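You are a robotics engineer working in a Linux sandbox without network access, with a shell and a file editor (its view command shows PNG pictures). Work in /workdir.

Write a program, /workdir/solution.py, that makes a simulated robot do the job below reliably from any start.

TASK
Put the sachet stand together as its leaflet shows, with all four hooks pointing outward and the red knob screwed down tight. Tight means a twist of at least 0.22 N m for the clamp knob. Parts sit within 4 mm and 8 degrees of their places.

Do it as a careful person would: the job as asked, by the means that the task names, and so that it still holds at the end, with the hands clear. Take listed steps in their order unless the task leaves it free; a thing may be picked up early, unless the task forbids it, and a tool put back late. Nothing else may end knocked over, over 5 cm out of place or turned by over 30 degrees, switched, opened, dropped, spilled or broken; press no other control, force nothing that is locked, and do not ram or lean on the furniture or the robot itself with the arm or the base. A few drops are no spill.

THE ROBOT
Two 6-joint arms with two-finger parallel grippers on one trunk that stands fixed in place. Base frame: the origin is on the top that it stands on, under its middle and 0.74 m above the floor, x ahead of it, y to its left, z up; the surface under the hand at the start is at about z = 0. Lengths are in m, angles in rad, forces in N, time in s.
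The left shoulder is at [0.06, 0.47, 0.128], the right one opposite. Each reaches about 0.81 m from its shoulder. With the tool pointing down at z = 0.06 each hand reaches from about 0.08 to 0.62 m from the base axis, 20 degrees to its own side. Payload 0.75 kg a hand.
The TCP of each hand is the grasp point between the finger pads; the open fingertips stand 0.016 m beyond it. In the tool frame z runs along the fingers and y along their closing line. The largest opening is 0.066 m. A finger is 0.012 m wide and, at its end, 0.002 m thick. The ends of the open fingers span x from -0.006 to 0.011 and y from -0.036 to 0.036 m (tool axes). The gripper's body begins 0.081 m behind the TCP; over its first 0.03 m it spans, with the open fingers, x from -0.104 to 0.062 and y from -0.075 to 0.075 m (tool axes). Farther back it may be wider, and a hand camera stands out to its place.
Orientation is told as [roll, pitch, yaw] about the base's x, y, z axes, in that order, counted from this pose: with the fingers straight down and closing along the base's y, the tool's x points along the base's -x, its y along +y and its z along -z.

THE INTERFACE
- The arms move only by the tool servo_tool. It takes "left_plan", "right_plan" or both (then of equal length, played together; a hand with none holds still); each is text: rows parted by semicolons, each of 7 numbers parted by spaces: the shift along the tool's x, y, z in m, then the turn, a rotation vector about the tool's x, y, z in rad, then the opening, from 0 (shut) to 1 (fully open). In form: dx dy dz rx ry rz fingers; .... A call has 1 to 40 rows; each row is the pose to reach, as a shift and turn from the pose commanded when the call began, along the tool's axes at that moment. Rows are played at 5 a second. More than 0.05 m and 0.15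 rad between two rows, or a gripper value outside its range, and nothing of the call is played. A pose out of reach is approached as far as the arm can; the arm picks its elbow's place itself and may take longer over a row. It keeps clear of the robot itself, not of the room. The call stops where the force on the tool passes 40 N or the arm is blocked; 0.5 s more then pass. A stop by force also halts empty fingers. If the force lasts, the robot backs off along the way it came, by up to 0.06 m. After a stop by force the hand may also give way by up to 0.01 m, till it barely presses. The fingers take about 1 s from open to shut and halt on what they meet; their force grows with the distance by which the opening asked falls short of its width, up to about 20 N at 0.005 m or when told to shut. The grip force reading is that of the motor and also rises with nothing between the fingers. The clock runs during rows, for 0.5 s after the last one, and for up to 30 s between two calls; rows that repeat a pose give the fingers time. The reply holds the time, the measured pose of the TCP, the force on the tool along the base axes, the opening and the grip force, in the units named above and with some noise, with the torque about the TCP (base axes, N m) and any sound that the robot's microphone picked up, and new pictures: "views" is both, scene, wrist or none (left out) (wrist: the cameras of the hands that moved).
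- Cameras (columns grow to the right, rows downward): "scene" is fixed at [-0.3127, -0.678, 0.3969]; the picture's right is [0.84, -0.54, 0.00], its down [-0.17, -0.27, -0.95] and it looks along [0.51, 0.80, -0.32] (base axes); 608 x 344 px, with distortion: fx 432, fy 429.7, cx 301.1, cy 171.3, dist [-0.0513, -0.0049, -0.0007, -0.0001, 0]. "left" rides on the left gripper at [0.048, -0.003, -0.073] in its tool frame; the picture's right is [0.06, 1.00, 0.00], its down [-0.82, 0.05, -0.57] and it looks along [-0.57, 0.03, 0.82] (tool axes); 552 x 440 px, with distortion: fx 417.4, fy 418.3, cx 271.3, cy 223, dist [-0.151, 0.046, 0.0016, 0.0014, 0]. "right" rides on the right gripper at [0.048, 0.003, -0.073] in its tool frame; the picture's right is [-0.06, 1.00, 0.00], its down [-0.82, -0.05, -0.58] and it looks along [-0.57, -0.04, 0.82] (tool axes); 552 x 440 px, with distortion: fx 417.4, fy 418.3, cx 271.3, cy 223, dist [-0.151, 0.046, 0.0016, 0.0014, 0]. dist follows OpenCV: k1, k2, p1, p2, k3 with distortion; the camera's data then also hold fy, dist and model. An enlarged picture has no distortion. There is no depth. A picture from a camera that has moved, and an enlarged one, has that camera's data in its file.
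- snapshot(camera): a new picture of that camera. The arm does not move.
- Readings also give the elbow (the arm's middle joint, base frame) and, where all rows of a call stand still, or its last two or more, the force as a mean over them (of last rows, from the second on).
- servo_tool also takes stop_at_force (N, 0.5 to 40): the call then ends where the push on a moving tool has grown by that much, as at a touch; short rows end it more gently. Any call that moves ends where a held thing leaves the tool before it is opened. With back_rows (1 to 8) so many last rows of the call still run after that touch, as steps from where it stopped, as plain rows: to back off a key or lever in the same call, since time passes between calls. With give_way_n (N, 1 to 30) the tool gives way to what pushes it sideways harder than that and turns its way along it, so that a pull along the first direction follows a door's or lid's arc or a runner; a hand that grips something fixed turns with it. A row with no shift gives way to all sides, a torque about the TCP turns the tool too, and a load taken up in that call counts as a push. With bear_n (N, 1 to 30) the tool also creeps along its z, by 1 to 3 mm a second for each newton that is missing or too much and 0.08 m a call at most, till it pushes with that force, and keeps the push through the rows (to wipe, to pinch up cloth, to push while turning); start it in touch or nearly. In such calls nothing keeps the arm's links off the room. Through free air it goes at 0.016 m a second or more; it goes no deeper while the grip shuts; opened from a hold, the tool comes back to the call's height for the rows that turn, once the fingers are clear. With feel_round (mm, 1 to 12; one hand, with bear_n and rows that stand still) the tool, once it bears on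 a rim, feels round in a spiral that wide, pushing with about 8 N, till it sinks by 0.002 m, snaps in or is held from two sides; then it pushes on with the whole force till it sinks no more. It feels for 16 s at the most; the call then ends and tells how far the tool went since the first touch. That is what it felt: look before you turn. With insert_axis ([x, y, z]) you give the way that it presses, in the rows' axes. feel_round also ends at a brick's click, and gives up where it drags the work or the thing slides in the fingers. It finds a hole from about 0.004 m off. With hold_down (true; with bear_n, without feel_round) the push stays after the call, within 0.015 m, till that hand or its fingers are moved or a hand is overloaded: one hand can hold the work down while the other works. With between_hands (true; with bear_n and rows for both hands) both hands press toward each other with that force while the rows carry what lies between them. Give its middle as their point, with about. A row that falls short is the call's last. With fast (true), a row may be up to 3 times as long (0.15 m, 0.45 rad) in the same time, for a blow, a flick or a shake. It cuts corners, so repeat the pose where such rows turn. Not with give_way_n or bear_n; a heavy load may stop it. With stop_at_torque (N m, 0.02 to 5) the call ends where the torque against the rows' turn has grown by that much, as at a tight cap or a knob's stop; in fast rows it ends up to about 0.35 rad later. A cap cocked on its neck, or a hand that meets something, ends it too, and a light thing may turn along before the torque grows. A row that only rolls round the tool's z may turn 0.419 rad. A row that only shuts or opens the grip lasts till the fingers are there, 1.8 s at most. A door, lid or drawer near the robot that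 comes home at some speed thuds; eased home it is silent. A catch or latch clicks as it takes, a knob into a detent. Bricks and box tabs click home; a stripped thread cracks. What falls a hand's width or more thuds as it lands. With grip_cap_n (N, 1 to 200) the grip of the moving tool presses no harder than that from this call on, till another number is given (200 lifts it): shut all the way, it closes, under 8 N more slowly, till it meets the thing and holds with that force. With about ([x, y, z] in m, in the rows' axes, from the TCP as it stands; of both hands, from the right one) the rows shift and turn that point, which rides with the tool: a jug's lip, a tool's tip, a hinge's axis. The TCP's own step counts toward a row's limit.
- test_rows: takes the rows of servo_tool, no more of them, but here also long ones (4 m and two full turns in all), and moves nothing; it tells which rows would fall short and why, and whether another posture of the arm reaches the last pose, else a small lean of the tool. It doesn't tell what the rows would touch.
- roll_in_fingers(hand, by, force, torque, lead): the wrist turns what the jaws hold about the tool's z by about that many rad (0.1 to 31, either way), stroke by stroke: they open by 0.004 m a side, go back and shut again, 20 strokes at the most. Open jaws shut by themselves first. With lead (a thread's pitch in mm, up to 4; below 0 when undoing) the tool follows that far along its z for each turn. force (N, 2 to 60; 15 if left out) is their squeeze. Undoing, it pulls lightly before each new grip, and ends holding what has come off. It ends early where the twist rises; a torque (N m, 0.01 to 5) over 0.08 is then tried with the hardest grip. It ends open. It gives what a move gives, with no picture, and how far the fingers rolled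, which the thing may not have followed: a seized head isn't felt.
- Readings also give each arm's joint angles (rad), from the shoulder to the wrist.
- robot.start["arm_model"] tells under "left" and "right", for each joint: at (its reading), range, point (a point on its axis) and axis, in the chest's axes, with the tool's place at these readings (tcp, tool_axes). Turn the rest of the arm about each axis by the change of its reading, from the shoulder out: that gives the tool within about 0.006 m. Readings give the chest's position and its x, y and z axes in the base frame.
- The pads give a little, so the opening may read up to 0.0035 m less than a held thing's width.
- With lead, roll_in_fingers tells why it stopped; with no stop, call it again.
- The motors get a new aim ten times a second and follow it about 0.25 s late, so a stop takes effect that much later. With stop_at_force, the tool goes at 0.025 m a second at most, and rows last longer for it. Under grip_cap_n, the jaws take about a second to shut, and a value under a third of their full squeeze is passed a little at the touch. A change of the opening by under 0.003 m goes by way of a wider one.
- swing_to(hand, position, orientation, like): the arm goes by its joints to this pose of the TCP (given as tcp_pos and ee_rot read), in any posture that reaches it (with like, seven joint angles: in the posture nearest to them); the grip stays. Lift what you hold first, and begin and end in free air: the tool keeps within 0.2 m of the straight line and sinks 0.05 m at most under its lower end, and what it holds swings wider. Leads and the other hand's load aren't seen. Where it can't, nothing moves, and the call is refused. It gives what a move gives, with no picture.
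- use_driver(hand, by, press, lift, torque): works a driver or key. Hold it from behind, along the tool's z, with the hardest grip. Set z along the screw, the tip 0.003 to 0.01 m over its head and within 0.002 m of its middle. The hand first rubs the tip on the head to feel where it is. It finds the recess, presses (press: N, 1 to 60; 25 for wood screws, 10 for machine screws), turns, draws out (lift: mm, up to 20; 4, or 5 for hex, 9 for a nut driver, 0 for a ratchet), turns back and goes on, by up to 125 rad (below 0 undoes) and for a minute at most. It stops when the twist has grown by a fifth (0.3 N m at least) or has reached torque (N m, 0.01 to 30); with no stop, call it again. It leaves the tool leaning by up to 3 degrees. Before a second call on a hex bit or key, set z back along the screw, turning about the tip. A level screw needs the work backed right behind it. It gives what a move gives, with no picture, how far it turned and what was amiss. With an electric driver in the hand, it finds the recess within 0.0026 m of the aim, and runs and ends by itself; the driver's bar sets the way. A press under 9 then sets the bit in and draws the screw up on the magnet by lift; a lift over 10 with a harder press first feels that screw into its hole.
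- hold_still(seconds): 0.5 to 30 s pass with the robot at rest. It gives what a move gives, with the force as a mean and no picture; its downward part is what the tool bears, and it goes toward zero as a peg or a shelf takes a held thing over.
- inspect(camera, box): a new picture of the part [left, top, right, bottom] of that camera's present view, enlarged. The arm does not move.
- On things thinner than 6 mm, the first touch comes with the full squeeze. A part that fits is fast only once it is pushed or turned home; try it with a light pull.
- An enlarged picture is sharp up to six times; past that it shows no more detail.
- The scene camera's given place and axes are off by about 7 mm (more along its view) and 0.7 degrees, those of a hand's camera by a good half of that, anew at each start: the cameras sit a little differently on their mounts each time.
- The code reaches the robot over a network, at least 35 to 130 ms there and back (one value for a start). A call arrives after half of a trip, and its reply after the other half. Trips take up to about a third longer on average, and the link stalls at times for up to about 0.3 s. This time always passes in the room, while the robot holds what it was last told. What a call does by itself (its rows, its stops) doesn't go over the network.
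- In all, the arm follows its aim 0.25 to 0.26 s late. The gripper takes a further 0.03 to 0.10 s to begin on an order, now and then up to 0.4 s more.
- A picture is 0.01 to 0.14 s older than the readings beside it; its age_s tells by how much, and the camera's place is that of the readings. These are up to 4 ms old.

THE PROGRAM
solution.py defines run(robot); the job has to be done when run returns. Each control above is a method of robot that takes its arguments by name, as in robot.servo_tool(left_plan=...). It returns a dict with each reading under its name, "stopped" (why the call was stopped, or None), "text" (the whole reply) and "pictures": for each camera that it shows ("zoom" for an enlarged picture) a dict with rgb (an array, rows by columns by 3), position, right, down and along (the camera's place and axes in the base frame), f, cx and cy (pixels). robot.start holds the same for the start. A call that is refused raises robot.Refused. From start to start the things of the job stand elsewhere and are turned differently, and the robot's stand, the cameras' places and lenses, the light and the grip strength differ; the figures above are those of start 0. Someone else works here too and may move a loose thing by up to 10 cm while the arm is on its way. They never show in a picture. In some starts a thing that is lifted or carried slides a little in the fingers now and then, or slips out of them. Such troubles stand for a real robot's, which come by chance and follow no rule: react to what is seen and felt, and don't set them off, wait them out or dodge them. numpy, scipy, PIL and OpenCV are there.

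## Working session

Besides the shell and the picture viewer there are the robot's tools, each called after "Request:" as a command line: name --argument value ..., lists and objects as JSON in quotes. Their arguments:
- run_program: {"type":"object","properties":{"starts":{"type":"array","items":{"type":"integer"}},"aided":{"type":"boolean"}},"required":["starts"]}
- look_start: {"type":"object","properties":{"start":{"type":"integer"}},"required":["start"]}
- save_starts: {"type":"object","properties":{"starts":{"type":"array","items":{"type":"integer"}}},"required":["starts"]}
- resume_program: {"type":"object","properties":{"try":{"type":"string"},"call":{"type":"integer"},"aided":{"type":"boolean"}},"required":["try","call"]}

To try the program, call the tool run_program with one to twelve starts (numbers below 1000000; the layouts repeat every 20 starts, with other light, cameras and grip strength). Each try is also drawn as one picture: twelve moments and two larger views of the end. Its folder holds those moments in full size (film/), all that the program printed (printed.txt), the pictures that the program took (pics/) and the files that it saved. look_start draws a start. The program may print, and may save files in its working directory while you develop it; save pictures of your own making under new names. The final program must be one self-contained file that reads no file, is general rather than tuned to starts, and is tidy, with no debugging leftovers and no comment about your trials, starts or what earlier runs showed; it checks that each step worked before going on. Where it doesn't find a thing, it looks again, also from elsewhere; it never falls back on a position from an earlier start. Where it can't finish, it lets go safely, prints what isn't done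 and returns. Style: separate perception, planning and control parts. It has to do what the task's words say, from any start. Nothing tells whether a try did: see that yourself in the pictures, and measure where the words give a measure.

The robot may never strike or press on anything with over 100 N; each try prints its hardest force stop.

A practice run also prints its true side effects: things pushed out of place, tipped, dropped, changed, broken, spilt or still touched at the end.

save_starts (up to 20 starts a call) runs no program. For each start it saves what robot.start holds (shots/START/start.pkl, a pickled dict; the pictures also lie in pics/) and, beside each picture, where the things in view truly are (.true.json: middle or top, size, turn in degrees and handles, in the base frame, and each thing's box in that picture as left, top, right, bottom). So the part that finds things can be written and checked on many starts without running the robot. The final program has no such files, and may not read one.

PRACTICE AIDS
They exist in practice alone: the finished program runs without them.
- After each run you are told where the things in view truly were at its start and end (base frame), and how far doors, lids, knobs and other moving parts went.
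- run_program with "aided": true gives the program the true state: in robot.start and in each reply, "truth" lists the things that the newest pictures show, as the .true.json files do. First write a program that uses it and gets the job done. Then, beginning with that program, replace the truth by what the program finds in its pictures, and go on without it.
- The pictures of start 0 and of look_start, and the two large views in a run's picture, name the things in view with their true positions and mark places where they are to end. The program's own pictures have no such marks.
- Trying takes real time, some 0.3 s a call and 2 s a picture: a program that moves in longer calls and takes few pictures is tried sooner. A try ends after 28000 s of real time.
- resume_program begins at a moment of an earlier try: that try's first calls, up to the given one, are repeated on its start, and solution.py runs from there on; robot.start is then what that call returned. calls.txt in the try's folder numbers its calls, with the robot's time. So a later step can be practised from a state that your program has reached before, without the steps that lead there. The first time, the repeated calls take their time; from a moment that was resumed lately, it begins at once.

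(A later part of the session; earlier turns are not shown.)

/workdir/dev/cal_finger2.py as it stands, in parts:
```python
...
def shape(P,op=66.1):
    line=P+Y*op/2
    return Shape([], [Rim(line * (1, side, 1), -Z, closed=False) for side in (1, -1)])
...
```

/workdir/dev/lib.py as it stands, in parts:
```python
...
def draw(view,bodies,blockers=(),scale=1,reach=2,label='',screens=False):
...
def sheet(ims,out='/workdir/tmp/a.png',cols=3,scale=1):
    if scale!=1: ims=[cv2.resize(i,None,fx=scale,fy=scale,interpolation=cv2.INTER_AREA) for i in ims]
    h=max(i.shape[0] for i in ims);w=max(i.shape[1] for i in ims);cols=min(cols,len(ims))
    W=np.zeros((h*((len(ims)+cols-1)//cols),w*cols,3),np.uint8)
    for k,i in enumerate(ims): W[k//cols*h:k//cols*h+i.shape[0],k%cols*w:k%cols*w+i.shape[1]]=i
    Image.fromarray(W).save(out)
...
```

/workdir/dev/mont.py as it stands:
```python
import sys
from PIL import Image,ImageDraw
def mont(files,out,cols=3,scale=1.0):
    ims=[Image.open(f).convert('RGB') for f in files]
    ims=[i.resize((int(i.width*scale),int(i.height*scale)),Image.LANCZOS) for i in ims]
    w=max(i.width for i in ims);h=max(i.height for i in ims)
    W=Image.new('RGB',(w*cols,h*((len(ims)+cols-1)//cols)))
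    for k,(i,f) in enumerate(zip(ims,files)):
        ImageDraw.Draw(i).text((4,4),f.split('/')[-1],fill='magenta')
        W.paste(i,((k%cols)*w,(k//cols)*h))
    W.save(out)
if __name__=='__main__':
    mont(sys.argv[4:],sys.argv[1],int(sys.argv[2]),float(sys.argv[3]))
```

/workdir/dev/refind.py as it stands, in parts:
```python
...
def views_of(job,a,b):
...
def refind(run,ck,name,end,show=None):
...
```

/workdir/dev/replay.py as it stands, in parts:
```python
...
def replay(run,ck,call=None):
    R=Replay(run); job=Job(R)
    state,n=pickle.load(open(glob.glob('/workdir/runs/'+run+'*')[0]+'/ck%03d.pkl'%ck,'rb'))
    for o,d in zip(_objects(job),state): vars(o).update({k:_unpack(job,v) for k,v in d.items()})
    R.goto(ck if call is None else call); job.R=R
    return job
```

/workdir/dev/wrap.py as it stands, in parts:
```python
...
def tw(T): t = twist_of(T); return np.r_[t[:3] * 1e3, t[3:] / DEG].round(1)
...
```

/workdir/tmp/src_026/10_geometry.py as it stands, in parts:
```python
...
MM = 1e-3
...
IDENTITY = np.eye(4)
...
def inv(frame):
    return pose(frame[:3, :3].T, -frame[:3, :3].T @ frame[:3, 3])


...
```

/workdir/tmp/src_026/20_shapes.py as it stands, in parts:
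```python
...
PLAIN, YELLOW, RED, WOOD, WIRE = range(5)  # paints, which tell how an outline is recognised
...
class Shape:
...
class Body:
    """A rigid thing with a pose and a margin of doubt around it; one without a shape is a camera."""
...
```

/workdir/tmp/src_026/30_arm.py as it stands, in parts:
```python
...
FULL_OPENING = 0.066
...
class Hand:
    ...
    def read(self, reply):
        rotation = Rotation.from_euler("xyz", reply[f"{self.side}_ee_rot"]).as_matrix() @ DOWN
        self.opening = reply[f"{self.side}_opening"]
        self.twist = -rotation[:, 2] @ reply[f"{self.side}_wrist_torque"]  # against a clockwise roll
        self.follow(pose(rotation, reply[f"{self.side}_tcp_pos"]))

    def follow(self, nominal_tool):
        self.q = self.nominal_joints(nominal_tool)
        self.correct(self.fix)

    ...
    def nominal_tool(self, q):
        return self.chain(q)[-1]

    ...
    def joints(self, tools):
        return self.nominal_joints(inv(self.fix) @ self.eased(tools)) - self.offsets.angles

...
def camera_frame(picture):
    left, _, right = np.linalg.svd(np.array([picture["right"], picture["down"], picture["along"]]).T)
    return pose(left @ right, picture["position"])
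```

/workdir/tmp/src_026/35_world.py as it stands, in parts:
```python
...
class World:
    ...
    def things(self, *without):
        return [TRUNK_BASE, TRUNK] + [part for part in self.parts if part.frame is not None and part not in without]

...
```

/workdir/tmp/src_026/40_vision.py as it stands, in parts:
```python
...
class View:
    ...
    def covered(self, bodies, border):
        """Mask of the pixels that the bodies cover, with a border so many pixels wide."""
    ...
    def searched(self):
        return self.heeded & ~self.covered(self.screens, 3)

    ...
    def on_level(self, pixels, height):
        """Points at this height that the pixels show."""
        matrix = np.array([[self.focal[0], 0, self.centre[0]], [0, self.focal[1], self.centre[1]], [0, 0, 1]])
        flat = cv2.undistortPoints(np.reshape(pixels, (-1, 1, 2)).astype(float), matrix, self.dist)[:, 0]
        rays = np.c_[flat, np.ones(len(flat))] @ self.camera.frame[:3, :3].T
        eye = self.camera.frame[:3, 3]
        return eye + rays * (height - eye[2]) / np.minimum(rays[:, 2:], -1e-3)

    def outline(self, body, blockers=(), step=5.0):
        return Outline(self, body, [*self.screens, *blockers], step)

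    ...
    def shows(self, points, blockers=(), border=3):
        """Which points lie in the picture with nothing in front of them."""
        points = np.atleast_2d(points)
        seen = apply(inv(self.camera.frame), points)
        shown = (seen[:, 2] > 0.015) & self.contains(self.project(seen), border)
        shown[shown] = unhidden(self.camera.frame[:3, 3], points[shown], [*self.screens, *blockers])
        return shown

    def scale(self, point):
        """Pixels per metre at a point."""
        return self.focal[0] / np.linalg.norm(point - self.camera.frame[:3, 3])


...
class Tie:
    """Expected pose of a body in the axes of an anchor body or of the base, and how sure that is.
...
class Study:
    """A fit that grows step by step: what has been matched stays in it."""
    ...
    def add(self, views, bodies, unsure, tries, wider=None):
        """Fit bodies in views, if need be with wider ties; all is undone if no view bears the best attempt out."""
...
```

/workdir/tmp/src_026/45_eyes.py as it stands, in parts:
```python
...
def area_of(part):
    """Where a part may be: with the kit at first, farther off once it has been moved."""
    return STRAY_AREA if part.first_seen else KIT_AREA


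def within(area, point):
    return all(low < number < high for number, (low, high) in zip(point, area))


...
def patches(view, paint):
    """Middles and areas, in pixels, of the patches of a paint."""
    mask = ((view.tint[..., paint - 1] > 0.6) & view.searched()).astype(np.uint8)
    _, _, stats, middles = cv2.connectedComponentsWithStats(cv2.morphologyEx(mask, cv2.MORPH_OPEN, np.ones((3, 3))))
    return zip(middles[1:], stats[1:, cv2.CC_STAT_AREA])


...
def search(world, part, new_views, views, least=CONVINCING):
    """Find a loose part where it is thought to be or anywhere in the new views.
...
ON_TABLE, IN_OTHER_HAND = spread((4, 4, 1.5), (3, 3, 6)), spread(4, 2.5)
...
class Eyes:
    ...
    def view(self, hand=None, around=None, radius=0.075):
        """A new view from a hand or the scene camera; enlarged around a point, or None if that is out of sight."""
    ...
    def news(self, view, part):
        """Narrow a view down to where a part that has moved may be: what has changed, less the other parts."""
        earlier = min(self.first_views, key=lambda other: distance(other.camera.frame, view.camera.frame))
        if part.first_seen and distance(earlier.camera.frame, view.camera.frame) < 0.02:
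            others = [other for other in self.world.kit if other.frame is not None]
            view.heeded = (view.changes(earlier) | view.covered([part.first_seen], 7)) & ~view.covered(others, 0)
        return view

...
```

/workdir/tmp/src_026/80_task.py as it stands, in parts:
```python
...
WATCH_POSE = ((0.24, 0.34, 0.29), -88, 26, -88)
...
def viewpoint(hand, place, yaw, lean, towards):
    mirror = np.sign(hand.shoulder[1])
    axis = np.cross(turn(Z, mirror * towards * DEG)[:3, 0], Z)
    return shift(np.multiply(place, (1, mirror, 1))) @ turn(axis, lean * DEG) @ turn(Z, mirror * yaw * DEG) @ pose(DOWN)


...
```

```bash
cd /workdir && cat dev/refind.py; cat dev/lib.py; cat runs/027_start108/pics/447_right.json; ls runs/028_start108 | grep ck | tr '\n' ' '; sed -n 1,40p runs/028_start108/log.txt | cut -c1-180
```

```text
# offline test of the search on recorded views: refind(run, ck, part name, first call, last call)
exec(open('/workdir/dev/replay.py').read())
def views_of(job,a,b):
    R,w,out=job.R,job.world,[]; last=R.C[0][2]
    for k,(n,kw,r) in enumerate(R.C[:b+1]):
        if k>a and n=='snapshot':
            for h in w.hands: h.load=None; h.read(last); h.correct(IDENTITY)
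            R.snapshot=lambda camera: fat(r)
            out.append(job.eyes.view({'scene':None,'left':w.hands[0],'right':w.hands[1]}[kw['camera']]))
        if isinstance(r,dict) and 'left_tcp_pos' in r: last=r
    return out
def truth(R,k,name):
    for n,kw,r in R.C[k::-1]:
        T=isinstance(r,dict) and r.get('truth'); T=T and (T['things'] if isinstance(T,dict) else T)
        t=[(np.round(np.array(t['centre'])*1e3),t.get('tilt')) for t in T or [] if name in t['name']]
        if t: return t
CEN={'hook':(41.5,0,3.5),'knob':(0,0,23.5),'post':(0,0,82.5),'hub':(0,0,0)}
def refind(run,ck,name,end,show=None):
    first=replay(run,41).world; job=replay(run,ck); w=job.world
    part=next((h.load for h in w.hands if h.load),None) or next(p for p in w.parts if p.kind.name==name and (p.frame is None or name!='hook'))
    for p,f in zip(w.parts,first.parts): p.first_seen=None if f.frame is None else Body(p.shape,f.frame)
    job.eyes.first_views=views_of(job,0,41); views=views_of(job,ck+5,end); part.frame=None
    k=next(k for k,v in enumerate(views) if v.size[0]>560); views=[job.eyes.news(v,part) for v in views[k:]]
    t=time.time(); s=search(w,part,views[:3],views[:3],.4)
    for k in range(3,len(views)):
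        if s>SURE: break
        part.frame=None; s=search(w,part,[views[k]],views[:k+1],.4)
    print('==',run,ck,name,'%.2f'%s,part.frame is not None and (apply(part.frame,np.array(CEN[name])*MM)*1e3).round(),part.frame is not None and round(angle_between(part.frame[:3,2],Z)/DEG),truth(job.R,end,name),'t %.0f'%(time.time()-t),flush=True)
    ims=[draw(v,[part],w.things(),screens=True) for v in views[:3]]
    return job,part,ims
CASES=[('019_start3',63,'post',81),('019_start11',63,'post',81),('019_start10',59,'post',94),('019_start10',403,'knob',457),('019_start4',63,'post',81),('019_start4',102,'post',121),('019_start4',241,'hub',259),('019_start4',346,'knob',363),('019_start4',573,'hook',591),('019_start10',320,'hub',338)]
if __name__=='__main__':
    ims=[]
    for k in map(int,sys.argv[1:]): ims+=refind(*CASES[k])[2]
    sheet(ims,cols=3,scale=.8 if len(ims)>6 else 1)
import glob,pickle,sys,os,json,time
os.environ.setdefault('OPENBLAS_NUM_THREADS','1')
for _f in sorted(glob.glob('/workdir/src/[0-9]*.py')): exec(compile(open(_f).read(),_f,'exec'))
np.set_printoptions(precision=3,suppress=True,linewidth=190)
from PIL import Image
def log(*a): print(*a)
campose=camera_frame
def draw(view,bodies,blockers=(),scale=1,reach=2,label='',screens=False):
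    im=cv2.resize(view.rgb,None,fx=scale,fy=scale,interpolation=cv2.INTER_CUBIC)
    if screens:
        m=cv2.resize(view.searched().astype(np.uint8),None,fx=scale,fy=scale,interpolation=0); im[m==0]=im[m==0]*.7+np.array([0,0,76])
    for b in bodies:
        if b.frame is None: continue
        o=Outline(view,b,[*view.screens,*blockers],4).match(reach)
        if not len(o.pixels): continue
        e=np.abs(o.misfit()[0])
        for p,t,ee in zip(o.pixels,o.trust,e):
            c=(0,255,0) if t>.5 and ee<1 else (0,200,255) if t>.3 and ee<2 else (255,0,255)
            cv2.circle(im,tuple((((p+.5)*scale-.5)*8).astype(int)),8 if scale>1 else 6,c,-1,cv2.LINE_AA,3)
    cv2.putText(im,label,(4,14),0,.5,(255,0,255),1,cv2.LINE_AA)
    return im
def sheet(ims,out='/workdir/tmp/a.png',cols=3,scale=1):
    if scale!=1: ims=[cv2.resize(i,None,fx=scale,fy=scale,interpolation=cv2.INTER_AREA) for i in ims]
    h=max(i.shape[0] for i in ims);w=max(i.shape[1] for i in ims);cols=min(cols,len(ims))
    W=np.zeros((h*((len(ims)+cols-1)//cols),w*cols,3),np.uint8)
    for k,i in enumerate(ims): W[k//cols*h:k//cols*h+i.shape[0],k%cols*w:k%cols*w+i.shape[1]]=i
    Image.fromarray(W).save(out)
def gname(g): return '[%d,%d,%d|%.1f,%.1f,%.1f|x%+.1f]'%(*(apply(g.frame,FINGERTIP)*1e3).round(),*g.frame[:3,2],g.frame[0,0])
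def tw(T): t=twist_of(T); return np.r_[t[:3]*1e3,t[3:]/DEG].round(1)
def fat(rep):
    if isinstance(rep,dict) and rep.get('pictures'):
        rep=dict(rep); rep['pictures']={k:{**p,'rgb':cv2.imdecode(np.frombuffer(p['rgb'],np.uint8),1)} for k,p in rep['pictures'].items()}
    return rep
def calls_of(run): return pickle.load(open(run+'/calls.pkl','rb'))
def shot(*a): pass
def checkpoint(*a): pass
{"position": [0.1979, -0.3708, 0.3763], "right": [-0.8978, 0.4398, 0.023], "down": [0.3758, 0.7379, 0.5605], "along": [0.2296, 0.5119, -0.8278], "f": 417.4, "cx": 271.3, "cy": 223.0, "fy": 418.3, "dist": [-0.151, 0.046, 0.0016, 0.0014, 0], "model": "radial", "age_s": 0.05}ck000.pkl ck041.pkl ck059.pkl ck089.pkl ck107.pkl ck136.pkl ck150.pkl ck180.pkl ck274.pkl ck292.pkl ck320.pkl ck338.pkl ck376.pkl ck391.pkl ck400.pkl ck418.pkl ck446.pkl ck461.pkl ck484.pkl ck512.pkl [  0   0.0] CHECKPOINT step
[  0   0.0] fingers left [ 0.3  1.9  5.8 -0.1  0.1  0.1]
[  2   4.1] fingers right [ 0.7 -1.5  4.8  0.1 -0.1 -0.3]
[  5   8.0] foot 0.91 [204.4 -36.4   9.    0.    0.    0.4]
[  5   8.0] board 0.81 [203.8 -31.    9.    0.    0.   -0.3]
[  5   8.0] leaflet 0.76 [501.4 -61.7   0.    0.    0.   -0. ]
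[  5   8.0] view None [0.69, 0.81, 0.84, 0.72, 0.6] 0.84
[  8  12.2] view left [0.0, 0.73, 0.78, 0.76, 0.82] 0.76
[ 11  19.2] view left [0.0, 0.87, 0.0, 0.42, 0.96] 0.82
[ 14  26.1] view left [0.0, 0.87, 0.91, 0.74, 0.88] 0.87
[ 17  30.9] view left [0.53, 0.91, 0.89, 0.74, 0.0] 0.85
[ 20  36.5] view left [0.0, 0.65, 0.0, 0.0, 0.0] 0.65
[ 23  42.8] view left [0.49, 0.88, 0.87, 0.79, 0.78] 0.88
[ 26  46.5] view right [0.0, 0.82, 0.9, 0.68, 0.93] 0.84
[ 29  54.6] view right [0.0, 0.69, 0.32, 0.0, 0.97] 0.64
[ 32  62.6] view right [0.0, 0.92, 0.77, 0.7, 0.96] 0.84
[ 35  68.3] view right [0.24, 0.9, 0.91, 0.0, 0.0] 0.82
[ 38  74.5] view right [0.0, 0.92, 0.85, 0.0, 0.0] 0.93
[ 41  82.1] view right [0.37, 0.91, 0.91, 0.8, 0.86] 0.89
[ 41  82.1] offsets [array([-1.7,  0.1, -0.1,  5.2, -0. , -1. ]), array([ 0.3, -0.6,  1. , -1.1, -1.6, -2.6])]
[ 41  82.1] search hook 0.23 [ 254.7  331.6   21.9 -178.9    1.3   -6.2]
[ 41  82.1] search hook 0.85 [365.2 -73.1  15.8  70.2 -70.4 -69. ]
[ 41  82.1] search hook 0.23 [ 254.7  331.6   21.9 -178.9    1.3   -6.2]
[ 41  82.1] search hook 0.27 [253.  330.7   6.1  44.6 100.3 100.5]
[ 41  82.1] search hook 0.84 [  30.2 -142.3   16.6   11.1   15.2  -79.3]
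[ 41  82.1] search hook 0.23 [ 254.7  331.6   21.9 -178.9    1.3   -6.2]
[ 41  82.1] search hook 0.27 [253.  330.7   6.1  44.6 100.3 100.5]
[ 41  82.1] search hook 0.28 [215.1 395.2  22.2 -10.9 179.4  -0.8]
[ 41  82.1] search hook 0.84 [ 194.8 -250.4   15.9   89.8   16.3   17.2]
[ 41  82.1] search hook 0.23 [ 254.7  331.6   21.9 -178.9    1.3   -6.2]
[ 41  82.1] search hook 0.27 [253.  330.7   6.1  44.6 100.3 100.5]
[ 41  82.1] search hook 0.28 [215.1 395.2  22.2 -10.9 179.4  -0.8]
[ 41  82.1] search hook 0.84 [ 137.8 -311.5    8.1   63.5   84.9   91.3]
[ 41  82.1] search knob 0.12 [246.  -98.5  22.7  -0.7   0.6  75.2]
[ 41  82.1] search knob 0.95 [290.4 273.3   0.2   0.2   0.6 -54.1]
[ 41  82.1] search hub 0.92 [125.9 213.4  17.2 -11.9   6.6  55.9]
[ 41  82.1] CHECKPOINT step
[ 41  82.1] plan 0.6 post left [0,0,108|0.0,0.0,-1.0|x+0.0] goal 0
[ 45 116.8]    study post 2 [0.82]
[ 45 116.8] follow post [ 1.6 -0.1 -0.1  0.2 -0.2  0.3]
```

```bash
cd /workdir && P=runs/027_start108/pics; python3 dev/mont.py tmp/a.png 3 1.0 $P/447_right.png $P/450_right.png $P/453_right.png $P/456_right.png $P/459_right.png $P/463_right.png $P/428_left.png $P/434_left.png $P/444_left.png
```

```text
(no output)
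```

View /workdir/tmp/a.png

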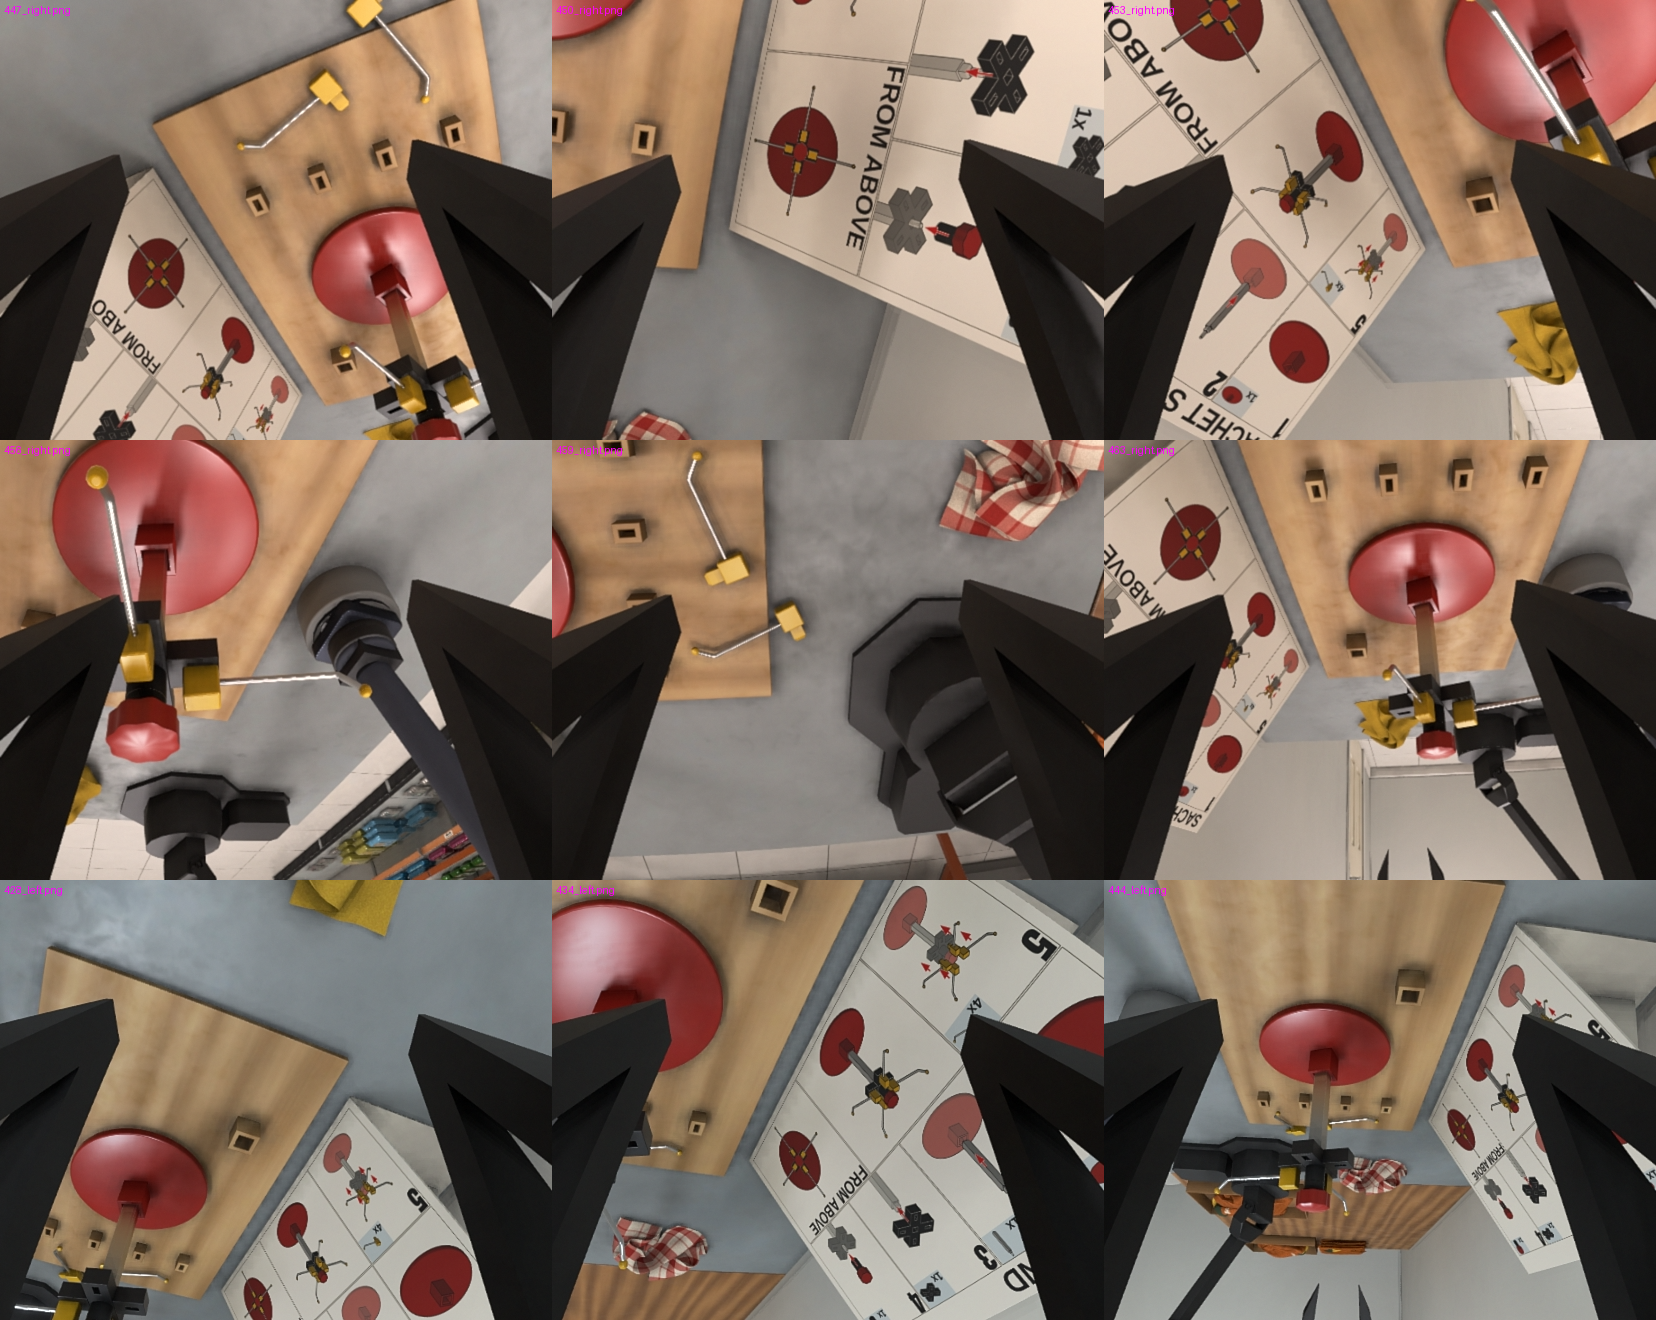

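```bash
cd /workdir && cat > tmp/r108.py <<'EOF'
exec(open('/workdir/dev/refind.py').read())
def load(run,name):
    p=json.load(open(f'/workdir/runs/{run}/pics/{name}.json')); p['rgb']=np.array(Image.open(f'/workdir/runs/{run}/pics/{name}.png').convert('RGB')); return p
def setup():
    first=replay('028_start108',41).world; job=replay('028_start108',376); w=job.world
    for p,f in zip(w.parts,first.parts): p.first_seen=None if f.frame is None else Body(p.shape,f.frame)
    return job,w
def view_of(job,name,run='027_start108'):
    p=load(run,name); side=name.split('_')[1]; w=job.world
    hand={'scene':None,'left':w.hands[0],'right':w.hands[1]}[side]
    for h in w.hands:
        h.load=None; h.opening=FULL_OPENING; h.fix=IDENTITY
        h.follow(camera_frame(p)@inv(h.nominal_mount) if h is hand else h.nominal_tool(h.joints(viewpoint(h,*WATCH_POSE))))
    job.R.snapshot=lambda camera: {'pictures':{camera:p}}
    return job.eyes.view(hand)
names=sorted(os.path.basename(f)[:-4] for f in glob.glob('/workdir/runs/027_start108/pics/*.png'))
if __name__=='__main__':
    job,w=setup()
    job.eyes.first_views=[view_of(job,n) for n in names if 5<int(n[:3])<53]
    part=w.hooks[2]; true=part.frame; print([ (h.parent is not None, tw(h.frame)) for h in w.hooks])
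    v=view_of(job,'419_right')
    st=Study(w.things()); print(st.add([v],[part],[Tie(part,ON_TABLE)],12)); ims=[draw(v,[part],w.things(),screens=True)]
    part.frame=None
    views=[job.eyes.news(view_of(job,n),part) for n in names if 422<int(n[:3])<464]
    print(search(w,part,views[:3],views[:3],.4))
    for k in range(3,len(views)):
        part.frame=None; print(k,search(w,part,[views[k]],views[:k+1],.4))
    part.frame=true
    sheet(ims+[draw(v,[part],w.things(),screens=True) for v in views if len(v.outline(part,w.things()).points)],cols=3)
EOF
sed -i 's/^if __name__==.__main__.:$/if __name__=="__main__" and "refind" in sys.argv[0]:/' dev/refind.py; python3 tmp/r108.py
```

```text
[(True, array([ 175.7,  -44.5,  176. ,   -0.1,    1.4, -163.2])), (True, array([232.3, -27.6, 175.9,   0.5,   1. ,  16.2])), (False, array([ 194.8, -250.4,   15.9,   89.8,   16.3,   17.2])), (False, array([ 137.8, -311.5,    8.1,   63.5,   84.9,   91.3]))]
   study hook 12 [0.51]
True
search hook 0.44 [300.  336.5   6.9  44.9  96.1  98.8]
  shaken 0.36 [299.2 337.6   6.4  41.8  90.4 101.2]
search hook 0.18 [257.8 201.9  16.  -89.6  12.  -14. ]
0.4373779632151127
search hook 0.18 [302.4 385.6   7.3  61.1 -80.5 -79.8]
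3 0.4
4 0.4
search hook 0.56 [ 246.5 -542.7   15.8    1.1    0.3   94.5]
  shaken 0.69 [ 243.1 -544.3   15.6    9.2    8.8   94.8]
5 0.691781674755944
6 0.4
7 0.4
8 0.4
search hook 0.09 [312.  310.5  15.3 -22.2   3.2 158. ]
search hook 0.06 [291.1  77.5  15.6 -54.8 -88.8  88.9]
9 0.4
10 0.4
search hook 0.08 [310.2 304.4  22.   -1.9 178.1  -0.3]
11 0.4
search hook 0.09 [252.3 -84.9  39.1  -0.    3.3 108.3]
12 0.4
13 0.4
search hook 0.12 [293.7 335.5   7.   49.7  93.1  94.4]
search hook 0.1 [255.9 198.5  16.1 -91.1   0.9  -0.5]
14 0.4
```

View /workdir/tmp/a.png

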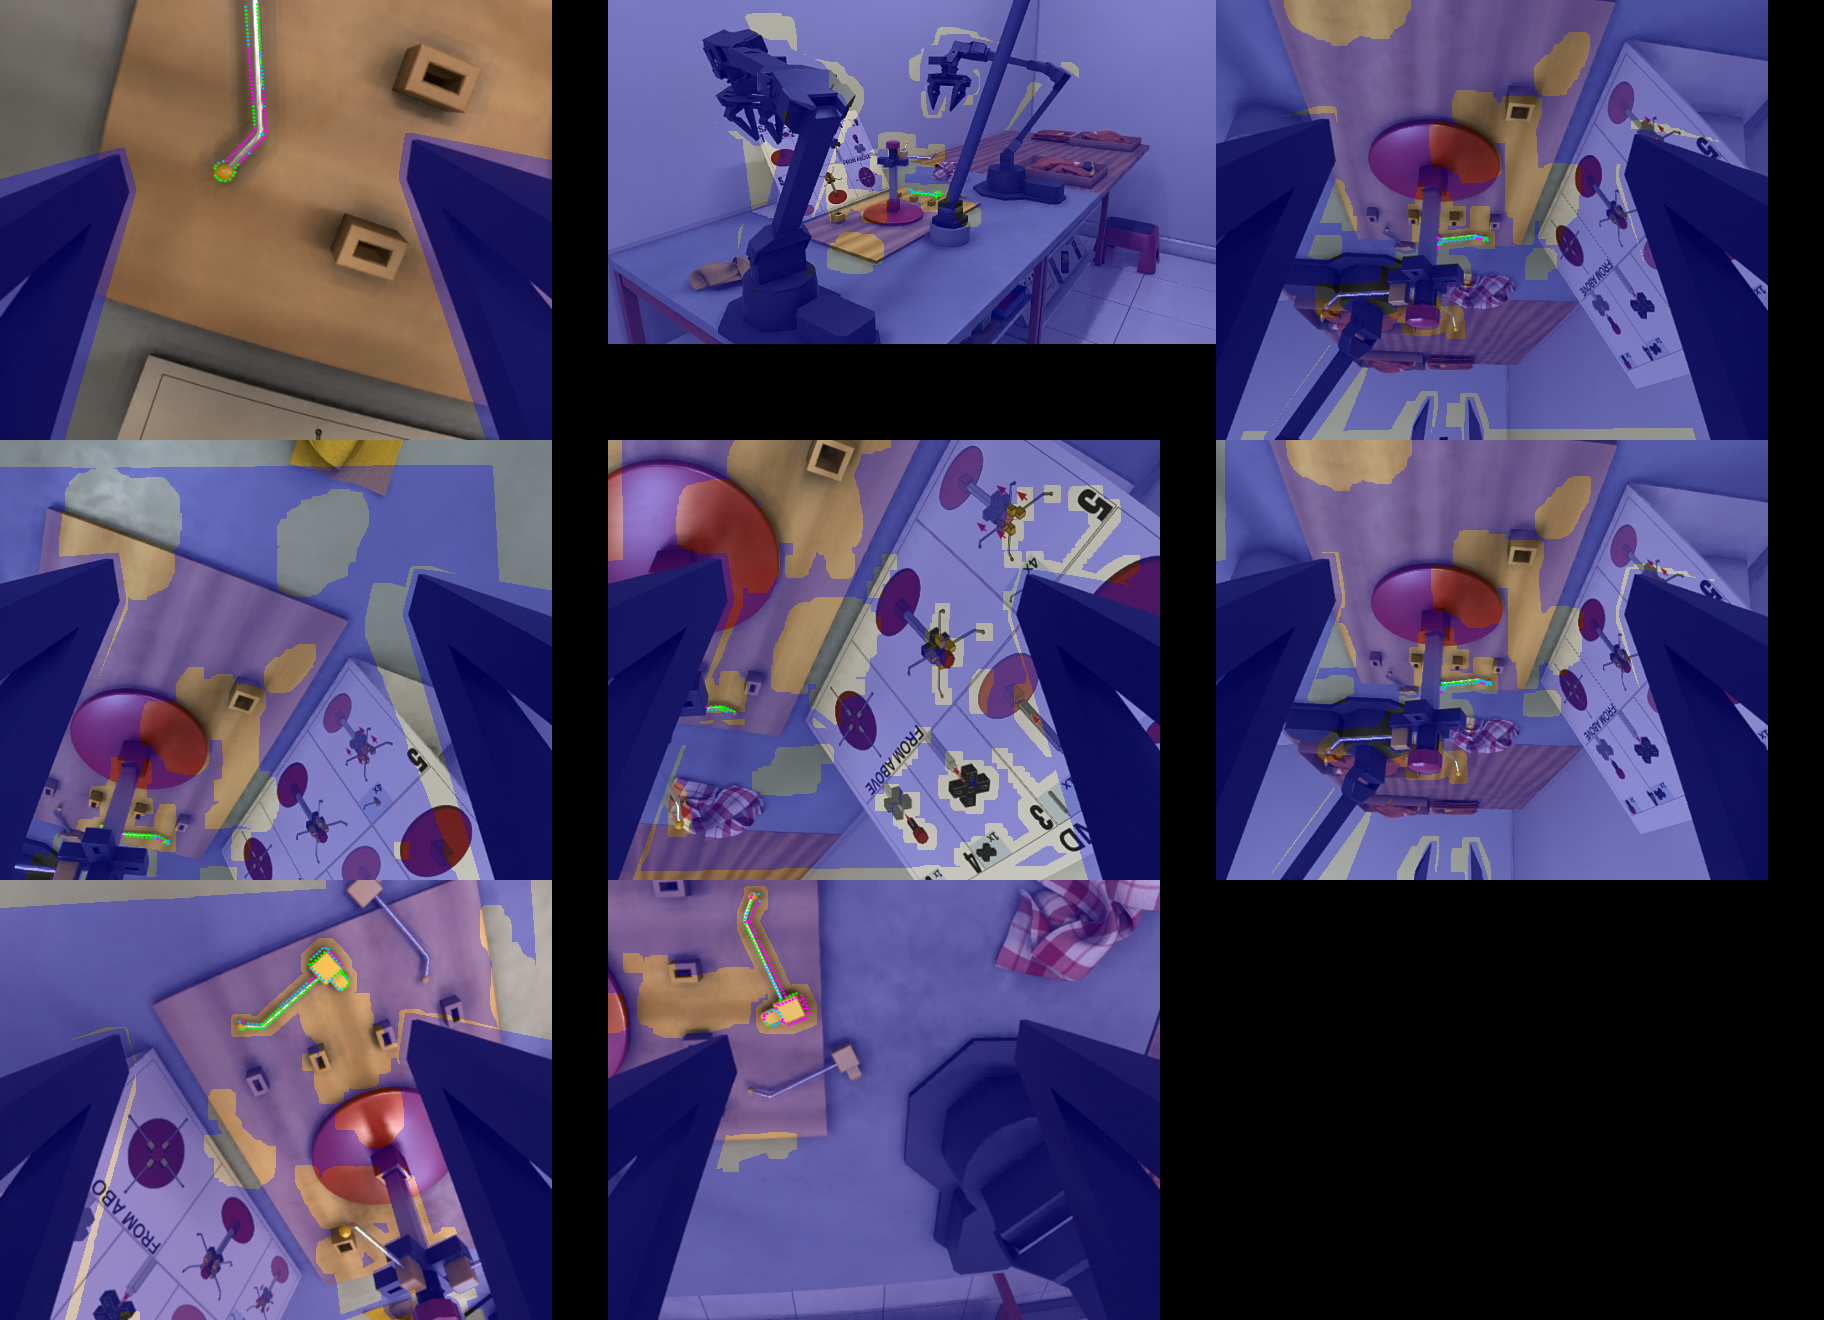

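```bash
cd /workdir && cat > tmp/r108b.py <<'EOF'
__name__='x'
exec(open('/workdir/tmp/r108.py').read())
job,w=setup()
job.eyes.first_views=[view_of(job,n) for n in names if 5<int(n[:3])<53]
part=w.hooks[2]; true=part.frame; part.frame=None
ims=[]
for n in ('447_right','459_right','423_scene'):
    v=job.eyes.news(view_of(job,n),part)
    known = [Body(body.shape, body.frame, 2 * MM) for body in w.things(w.board, w.foot, part)]
    for middle,area in patches(v,YELLOW):
        place=v.on_level(middle,.02)[0]
        print(n,middle,area,place,round(area/(v.scale(place)*MM)**2),within(area_of(part),place),v.shows(v.on_level(middle,.012),known,0),[getattr(b,'kind',None) and b.kind.name for b in w.things(w.board,w.foot,part) if not v.shows(v.on_level(middle,.012),[Body(b.shape,b.frame,2*MM)],0)[0]])
    ims+=[v.rgb,np.repeat((v.tint[...,:1]*255).astype(np.uint8),3,2),np.repeat(((v.tint[...,:1]>.6)*255).astype(np.uint8),3,2)]
sheet(ims,cols=3)
EOF
python3 tmp/r108b.py
```

```text
447_right [318.229  78.133] 83 [ 0.203 -0.269  0.02 ] 64 True [ True] []
447_right [344.434 350.415] 53 [0.288 0.076 0.02 ] 101 True [ True] []
447_right [378.977 434.741] 174 [0.3  0.32 0.02] 610 True [ True] []
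447_right [404.568 437.477] 44 [0.262 0.35  0.02 ] 164 True [False] ['hook']
459_right [145.667  14.444] 27 [ 0.291 -0.237  0.02 ] 19 True [ True] []
```

View /workdir/tmp/a.png

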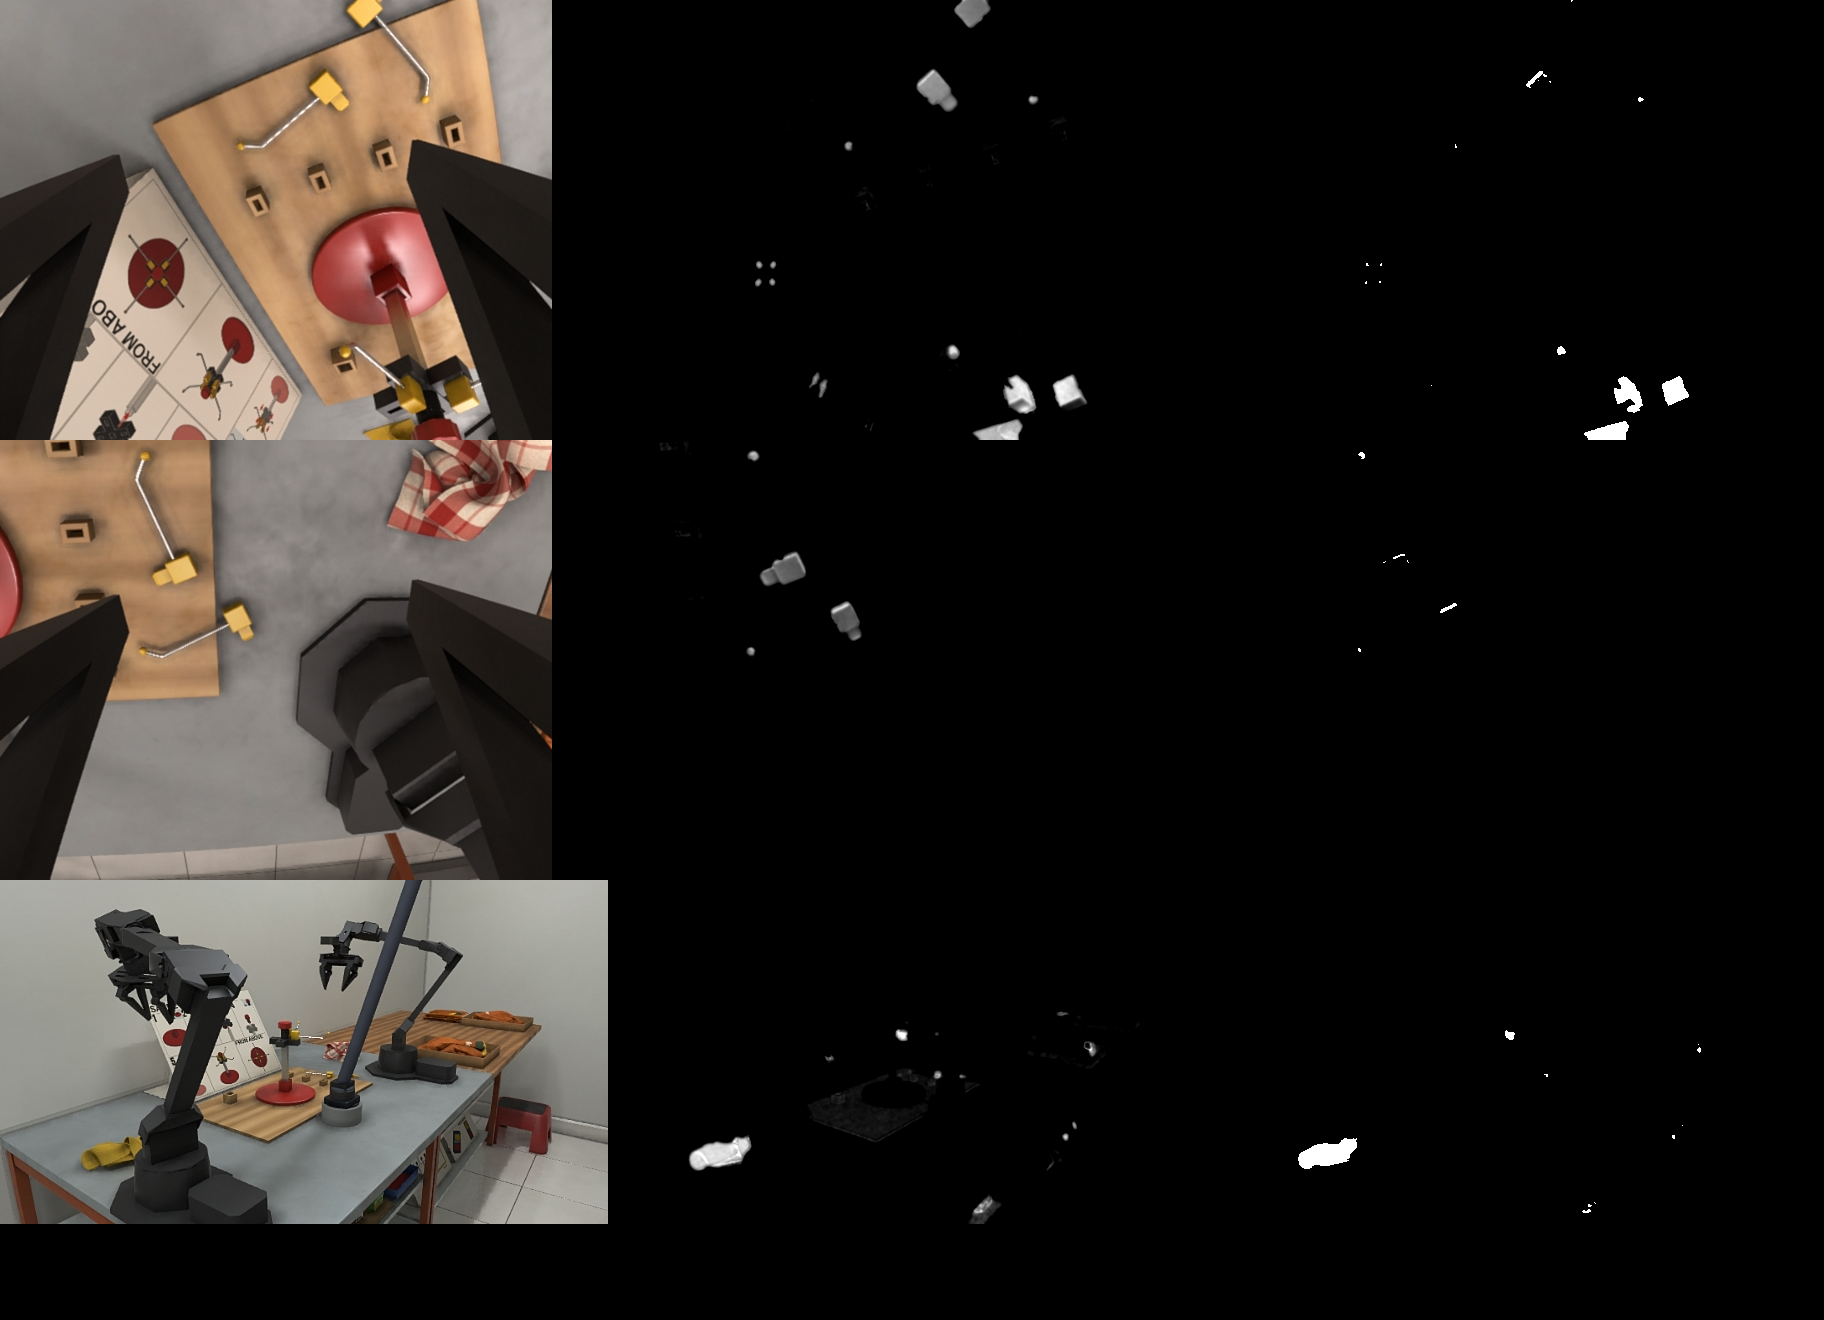

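```bash
cd /workdir && nproc && cat > tmp/tints.py <<'EOF'
exec(open('/workdir/dev/refind.py').read())
def one(run):
    job=replay(run,41); w=job.world
    views=views_of(job,0,41); out={}
    for v in views:
        cam='scene' if v.size[0]>560 else 'L' if v.camera.frame[1,3]>0 else 'R'
        def med(body,solid,ch,blockers):
            b=Body(Shape([body.shape.solids[solid]]),body.frame)
            if not v.shows(b.centre+.02*Z*(body is w.board),blockers,10)[0] and body is not w.board: return
            m=cv2.erode(v.covered([b],0).astype(np.uint8),np.ones((5,5)))>0
            m&=v.searched()
            if m.sum()>20: return np.percentile(v.tint[...,ch][m],(50,90) if body is w.board else (50,))
        for h in w.hooks:
            if h.frame is not None: out.setdefault((cam,'hook'),[]).append(med(h,0,0,w.things(h,w.board)))
        out.setdefault((cam,'knob'),[]).append(med(w.knob,0,1,w.things(w.knob,w.board)))
        out.setdefault((cam,'woodY'),[]).append(med(w.board,0,0,[]))
    s=run
    for cam in ('scene','L','R'):
        s+=' | '+cam
        for k in ('hook','knob','woodY'):
            a=[x[0] for x in out.get((cam,k),[]) if x is not None]
            s+=' %s %s'%(k,'%.2f-%.2f'%(min(a),max(a)) if a else '   --    ')
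    return s
if __name__=='__main__':
    from multiprocessing import Pool
    runs=[os.path.basename(d) for p in ('020','021','026','028') for d in sorted(glob.glob('/workdir/runs/%s_*'%p)) if os.path.exists(d+'/ck041.pkl')]
    for r in runs:
        try: print(one(r),flush=True)
        except Exception as e: print(r,repr(e))
EOF
python3 tmp/tints.py
```

```text
2
020_start12 | scene hook 0.89-1.00 knob 1.00-1.00 woodY 0.00-0.00 | L hook 0.46-1.00 knob 1.00-1.00 woodY 0.00-0.01 | R hook 0.76-1.00 knob 1.00-1.00 woodY 0.00-0.00
020_start13 | scene hook 1.00-1.00 knob 1.00-1.00 woodY 0.20-0.20 | L hook 0.91-1.00 knob 1.00-1.00 woodY 0.16-0.22 | R hook 0.94-1.00 knob 0.50-1.00 woodY 0.00-0.18
020_start14 | scene hook 1.00-1.00 knob 1.00-1.00 woodY 0.15-0.15 | L hook 0.80-1.00 knob 1.00-1.00 woodY 0.00-0.11 | R hook 0.57-1.00 knob 1.00-1.00 woodY 0.00-0.08
020_start16 | scene hook 0.97-1.00 knob 1.00-1.00 woodY 0.12-0.12 | L hook 0.91-1.00 knob 1.00-1.00 woodY 0.08-0.12 | R hook 0.72-1.00 knob 1.00-1.00 woodY 0.00-0.11
021_start23 | scene hook    --     knob 1.00-1.00 woodY 0.00-0.00 | L hook 0.23-1.00 knob 1.00-1.00 woodY 0.00-0.01 | R hook 0.43-0.95 knob 1.00-1.00 woodY 0.00-0.04
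021_start25 | scene hook 0.75-0.86 knob 1.00-1.00 woodY 0.05-0.05 | L hook 0.74-1.00 knob 0.62-1.00 woodY 0.00-0.00 | R hook 0.59-0.81 knob 0.76-0.76 woodY 0.00-0.00
021_start26 | scene hook 0.73-1.00 knob 1.00-1.00 woodY 0.05-0.05 | L hook 0.90-1.00 knob 1.00-1.00 woodY 0.00-0.03 | R hook 0.59-1.00 knob 1.00-1.00 woodY 0.00-0.00
021_start30 | scene hook 0.91-1.00 knob 1.00-1.00 woodY 0.08-0.08 | L hook 0.81-1.00 knob 1.00-1.00 woodY 0.03-0.06 | R hook 0.84-1.00 knob 1.00-1.00 woodY 0.00-0.05
021_start31 | scene hook 0.79-1.00 knob 1.00-1.00 woodY 0.07-0.07 | L hook 0.88-1.00 knob 1.00-1.00 woodY 0.00-0.05 | R hook 0.49-1.00 knob 1.00-1.00 woodY 0.00-0.05
021_start37 | scene hook 0.82-0.97 knob 1.00-1.00 woodY 0.08-0.08 | L hook 0.94-1.00 knob 1.00-1.00 woodY 0.05-0.08 | R hook 0.47-0.98 knob 1.00-1.00 woodY 0.00-0.01
021_start38 | scene hook    --     knob 1.00-1.00 woodY 0.00-0.00 | L hook 0.74-0.99 knob 1.00-1.00 woodY 0.00-0.01 | R hook 0.54-1.00 knob    --     woodY 0.00-0.06
021_start39 | scene hook 0.57-0.87 knob 1.00-1.00 woodY 0.00-0.00 | L hook 0.82-1.00 knob 1.00-1.00 woodY 0.00-0.08 | R hook 0.57-1.00 knob 1.00-1.00 woodY 0.00-0.09
026_start40 | scene hook 0.75-1.00 knob 1.00-1.00 woodY 0.10-0.10 | L hook 0.91-1.00 knob 1.00-1.00 woodY 0.04-0.08 | R hook 0.47-1.00 knob 1.00-1.00 woodY 0.00-0.06
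026_start41 | scene hook 0.39-1.00 knob 1.00-1.00 woodY 0.00-0.00 | L hook 0.59-0.90 knob 1.00-1.00 woodY 0.00-0.00 | R hook 0.22-1.00 knob 1.00-1.00 woodY 0.00-0.00
026_start42 | scene hook 0.99-1.00 knob 1.00-1.00 woodY 0.11-0.11 | L hook 0.96-1.00 knob 1.00-1.00 woodY 0.06-0.11 | R hook 0.60-1.00 knob 1.00-1.00 woodY 0.00-0.10
026_start44 | scene hook 0.77-1.00 knob 1.00-1.00 woodY 0.17-0.17 | L hook 0.95-1.00 knob 1.00-1.00 woodY 0.09-0.19 | R hook 0.79-1.00 knob 1.00-1.00 woodY 0.00-0.13
026_start47 | scene hook 1.00-1.00 knob 1.00-1.00 woodY 0.17-0.17 | L hook 0.81-1.00 knob 0.55-0.55 woodY 0.00-0.14 | R hook 0.37-1.00 knob 1.00-1.00 woodY 0.00-0.13
026_start48 | scene hook 1.00-1.00 knob 1.00-1.00 woodY 0.14-0.14 | L hook 0.81-1.00 knob 1.00-1.00 woodY 0.09-0.13 | R hook 0.52-1.00 knob 1.00-1.00 woodY 0.04-0.15
026_start49 | scene hook 0.95-1.00 knob 1.00-1.00 woodY 0.14-0.14 | L hook 0.96-1.00 knob 0.66-1.00 woodY 0.10-0.12 | R hook 0.15-1.00 knob 1.00-1.00 woodY 0.00-0.06
026_start52 | scene hook 0.88-1.00 knob 1.00-1.00 woodY 0.03-0.03 | L hook 0.36-1.00 knob 1.00-1.00 woodY 0.00-0.03 | R hook 0.82-1.00 knob 1.00-1.00 woodY 0.00-0.01
026_start53 | scene hook 0.84-0.97 knob    --     woodY 0.05-0.05 | L hook 0.84-1.00 knob 1.00-1.00 woodY 0.06-0.11 | R hook 0.81-1.00 knob 0.58-1.00 woodY 0.00-0.05
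026_start54 | scene hook 1.00-1.00 knob 1.00-1.00 woodY 0.12-0.12 | L hook 0.69-1.00 knob 1.00-1.00 woodY 0.00-0.07 | R hook 0.51-1.00 knob 1.00-1.00 woodY 0.02-0.08
026_start55 | scene hook 0.95-1.00 knob 1.00-1.00 woodY 0.02-0.02 | L hook 0.99-1.00 knob 0.17-0.17 woodY 0.01-0.08 | R hook 0.18-0.94 knob 0.97-1.00 woodY 0.00-0.05
026_start56 | scene hook 0.76-0.97 knob 1.00-1.00 woodY 0.03-0.03 | L hook 0.77-1.00 knob 1.00-1.00 woodY 0.00-0.05 | R hook 0.55-0.99 knob 1.00-1.00 woodY 0.00-0.04
028_start107 | scene hook 0.31-0.87 knob 1.00-1.00 woodY 0.00-0.00 | L hook 0.68-1.00 knob 0.71-0.71 woodY 0.00-0.00 | R hook 0.48-1.00 knob 1.00-1.00 woodY 0.00-0.00
028_start108 | scene hook    --     knob    --     woodY 0.03-0.03 | L hook 0.81-1.00 knob 1.00-1.00 woodY 0.00-0.00 | R hook 0.37-0.71 knob 1.00-1.00 woodY 0.00-0.00
```

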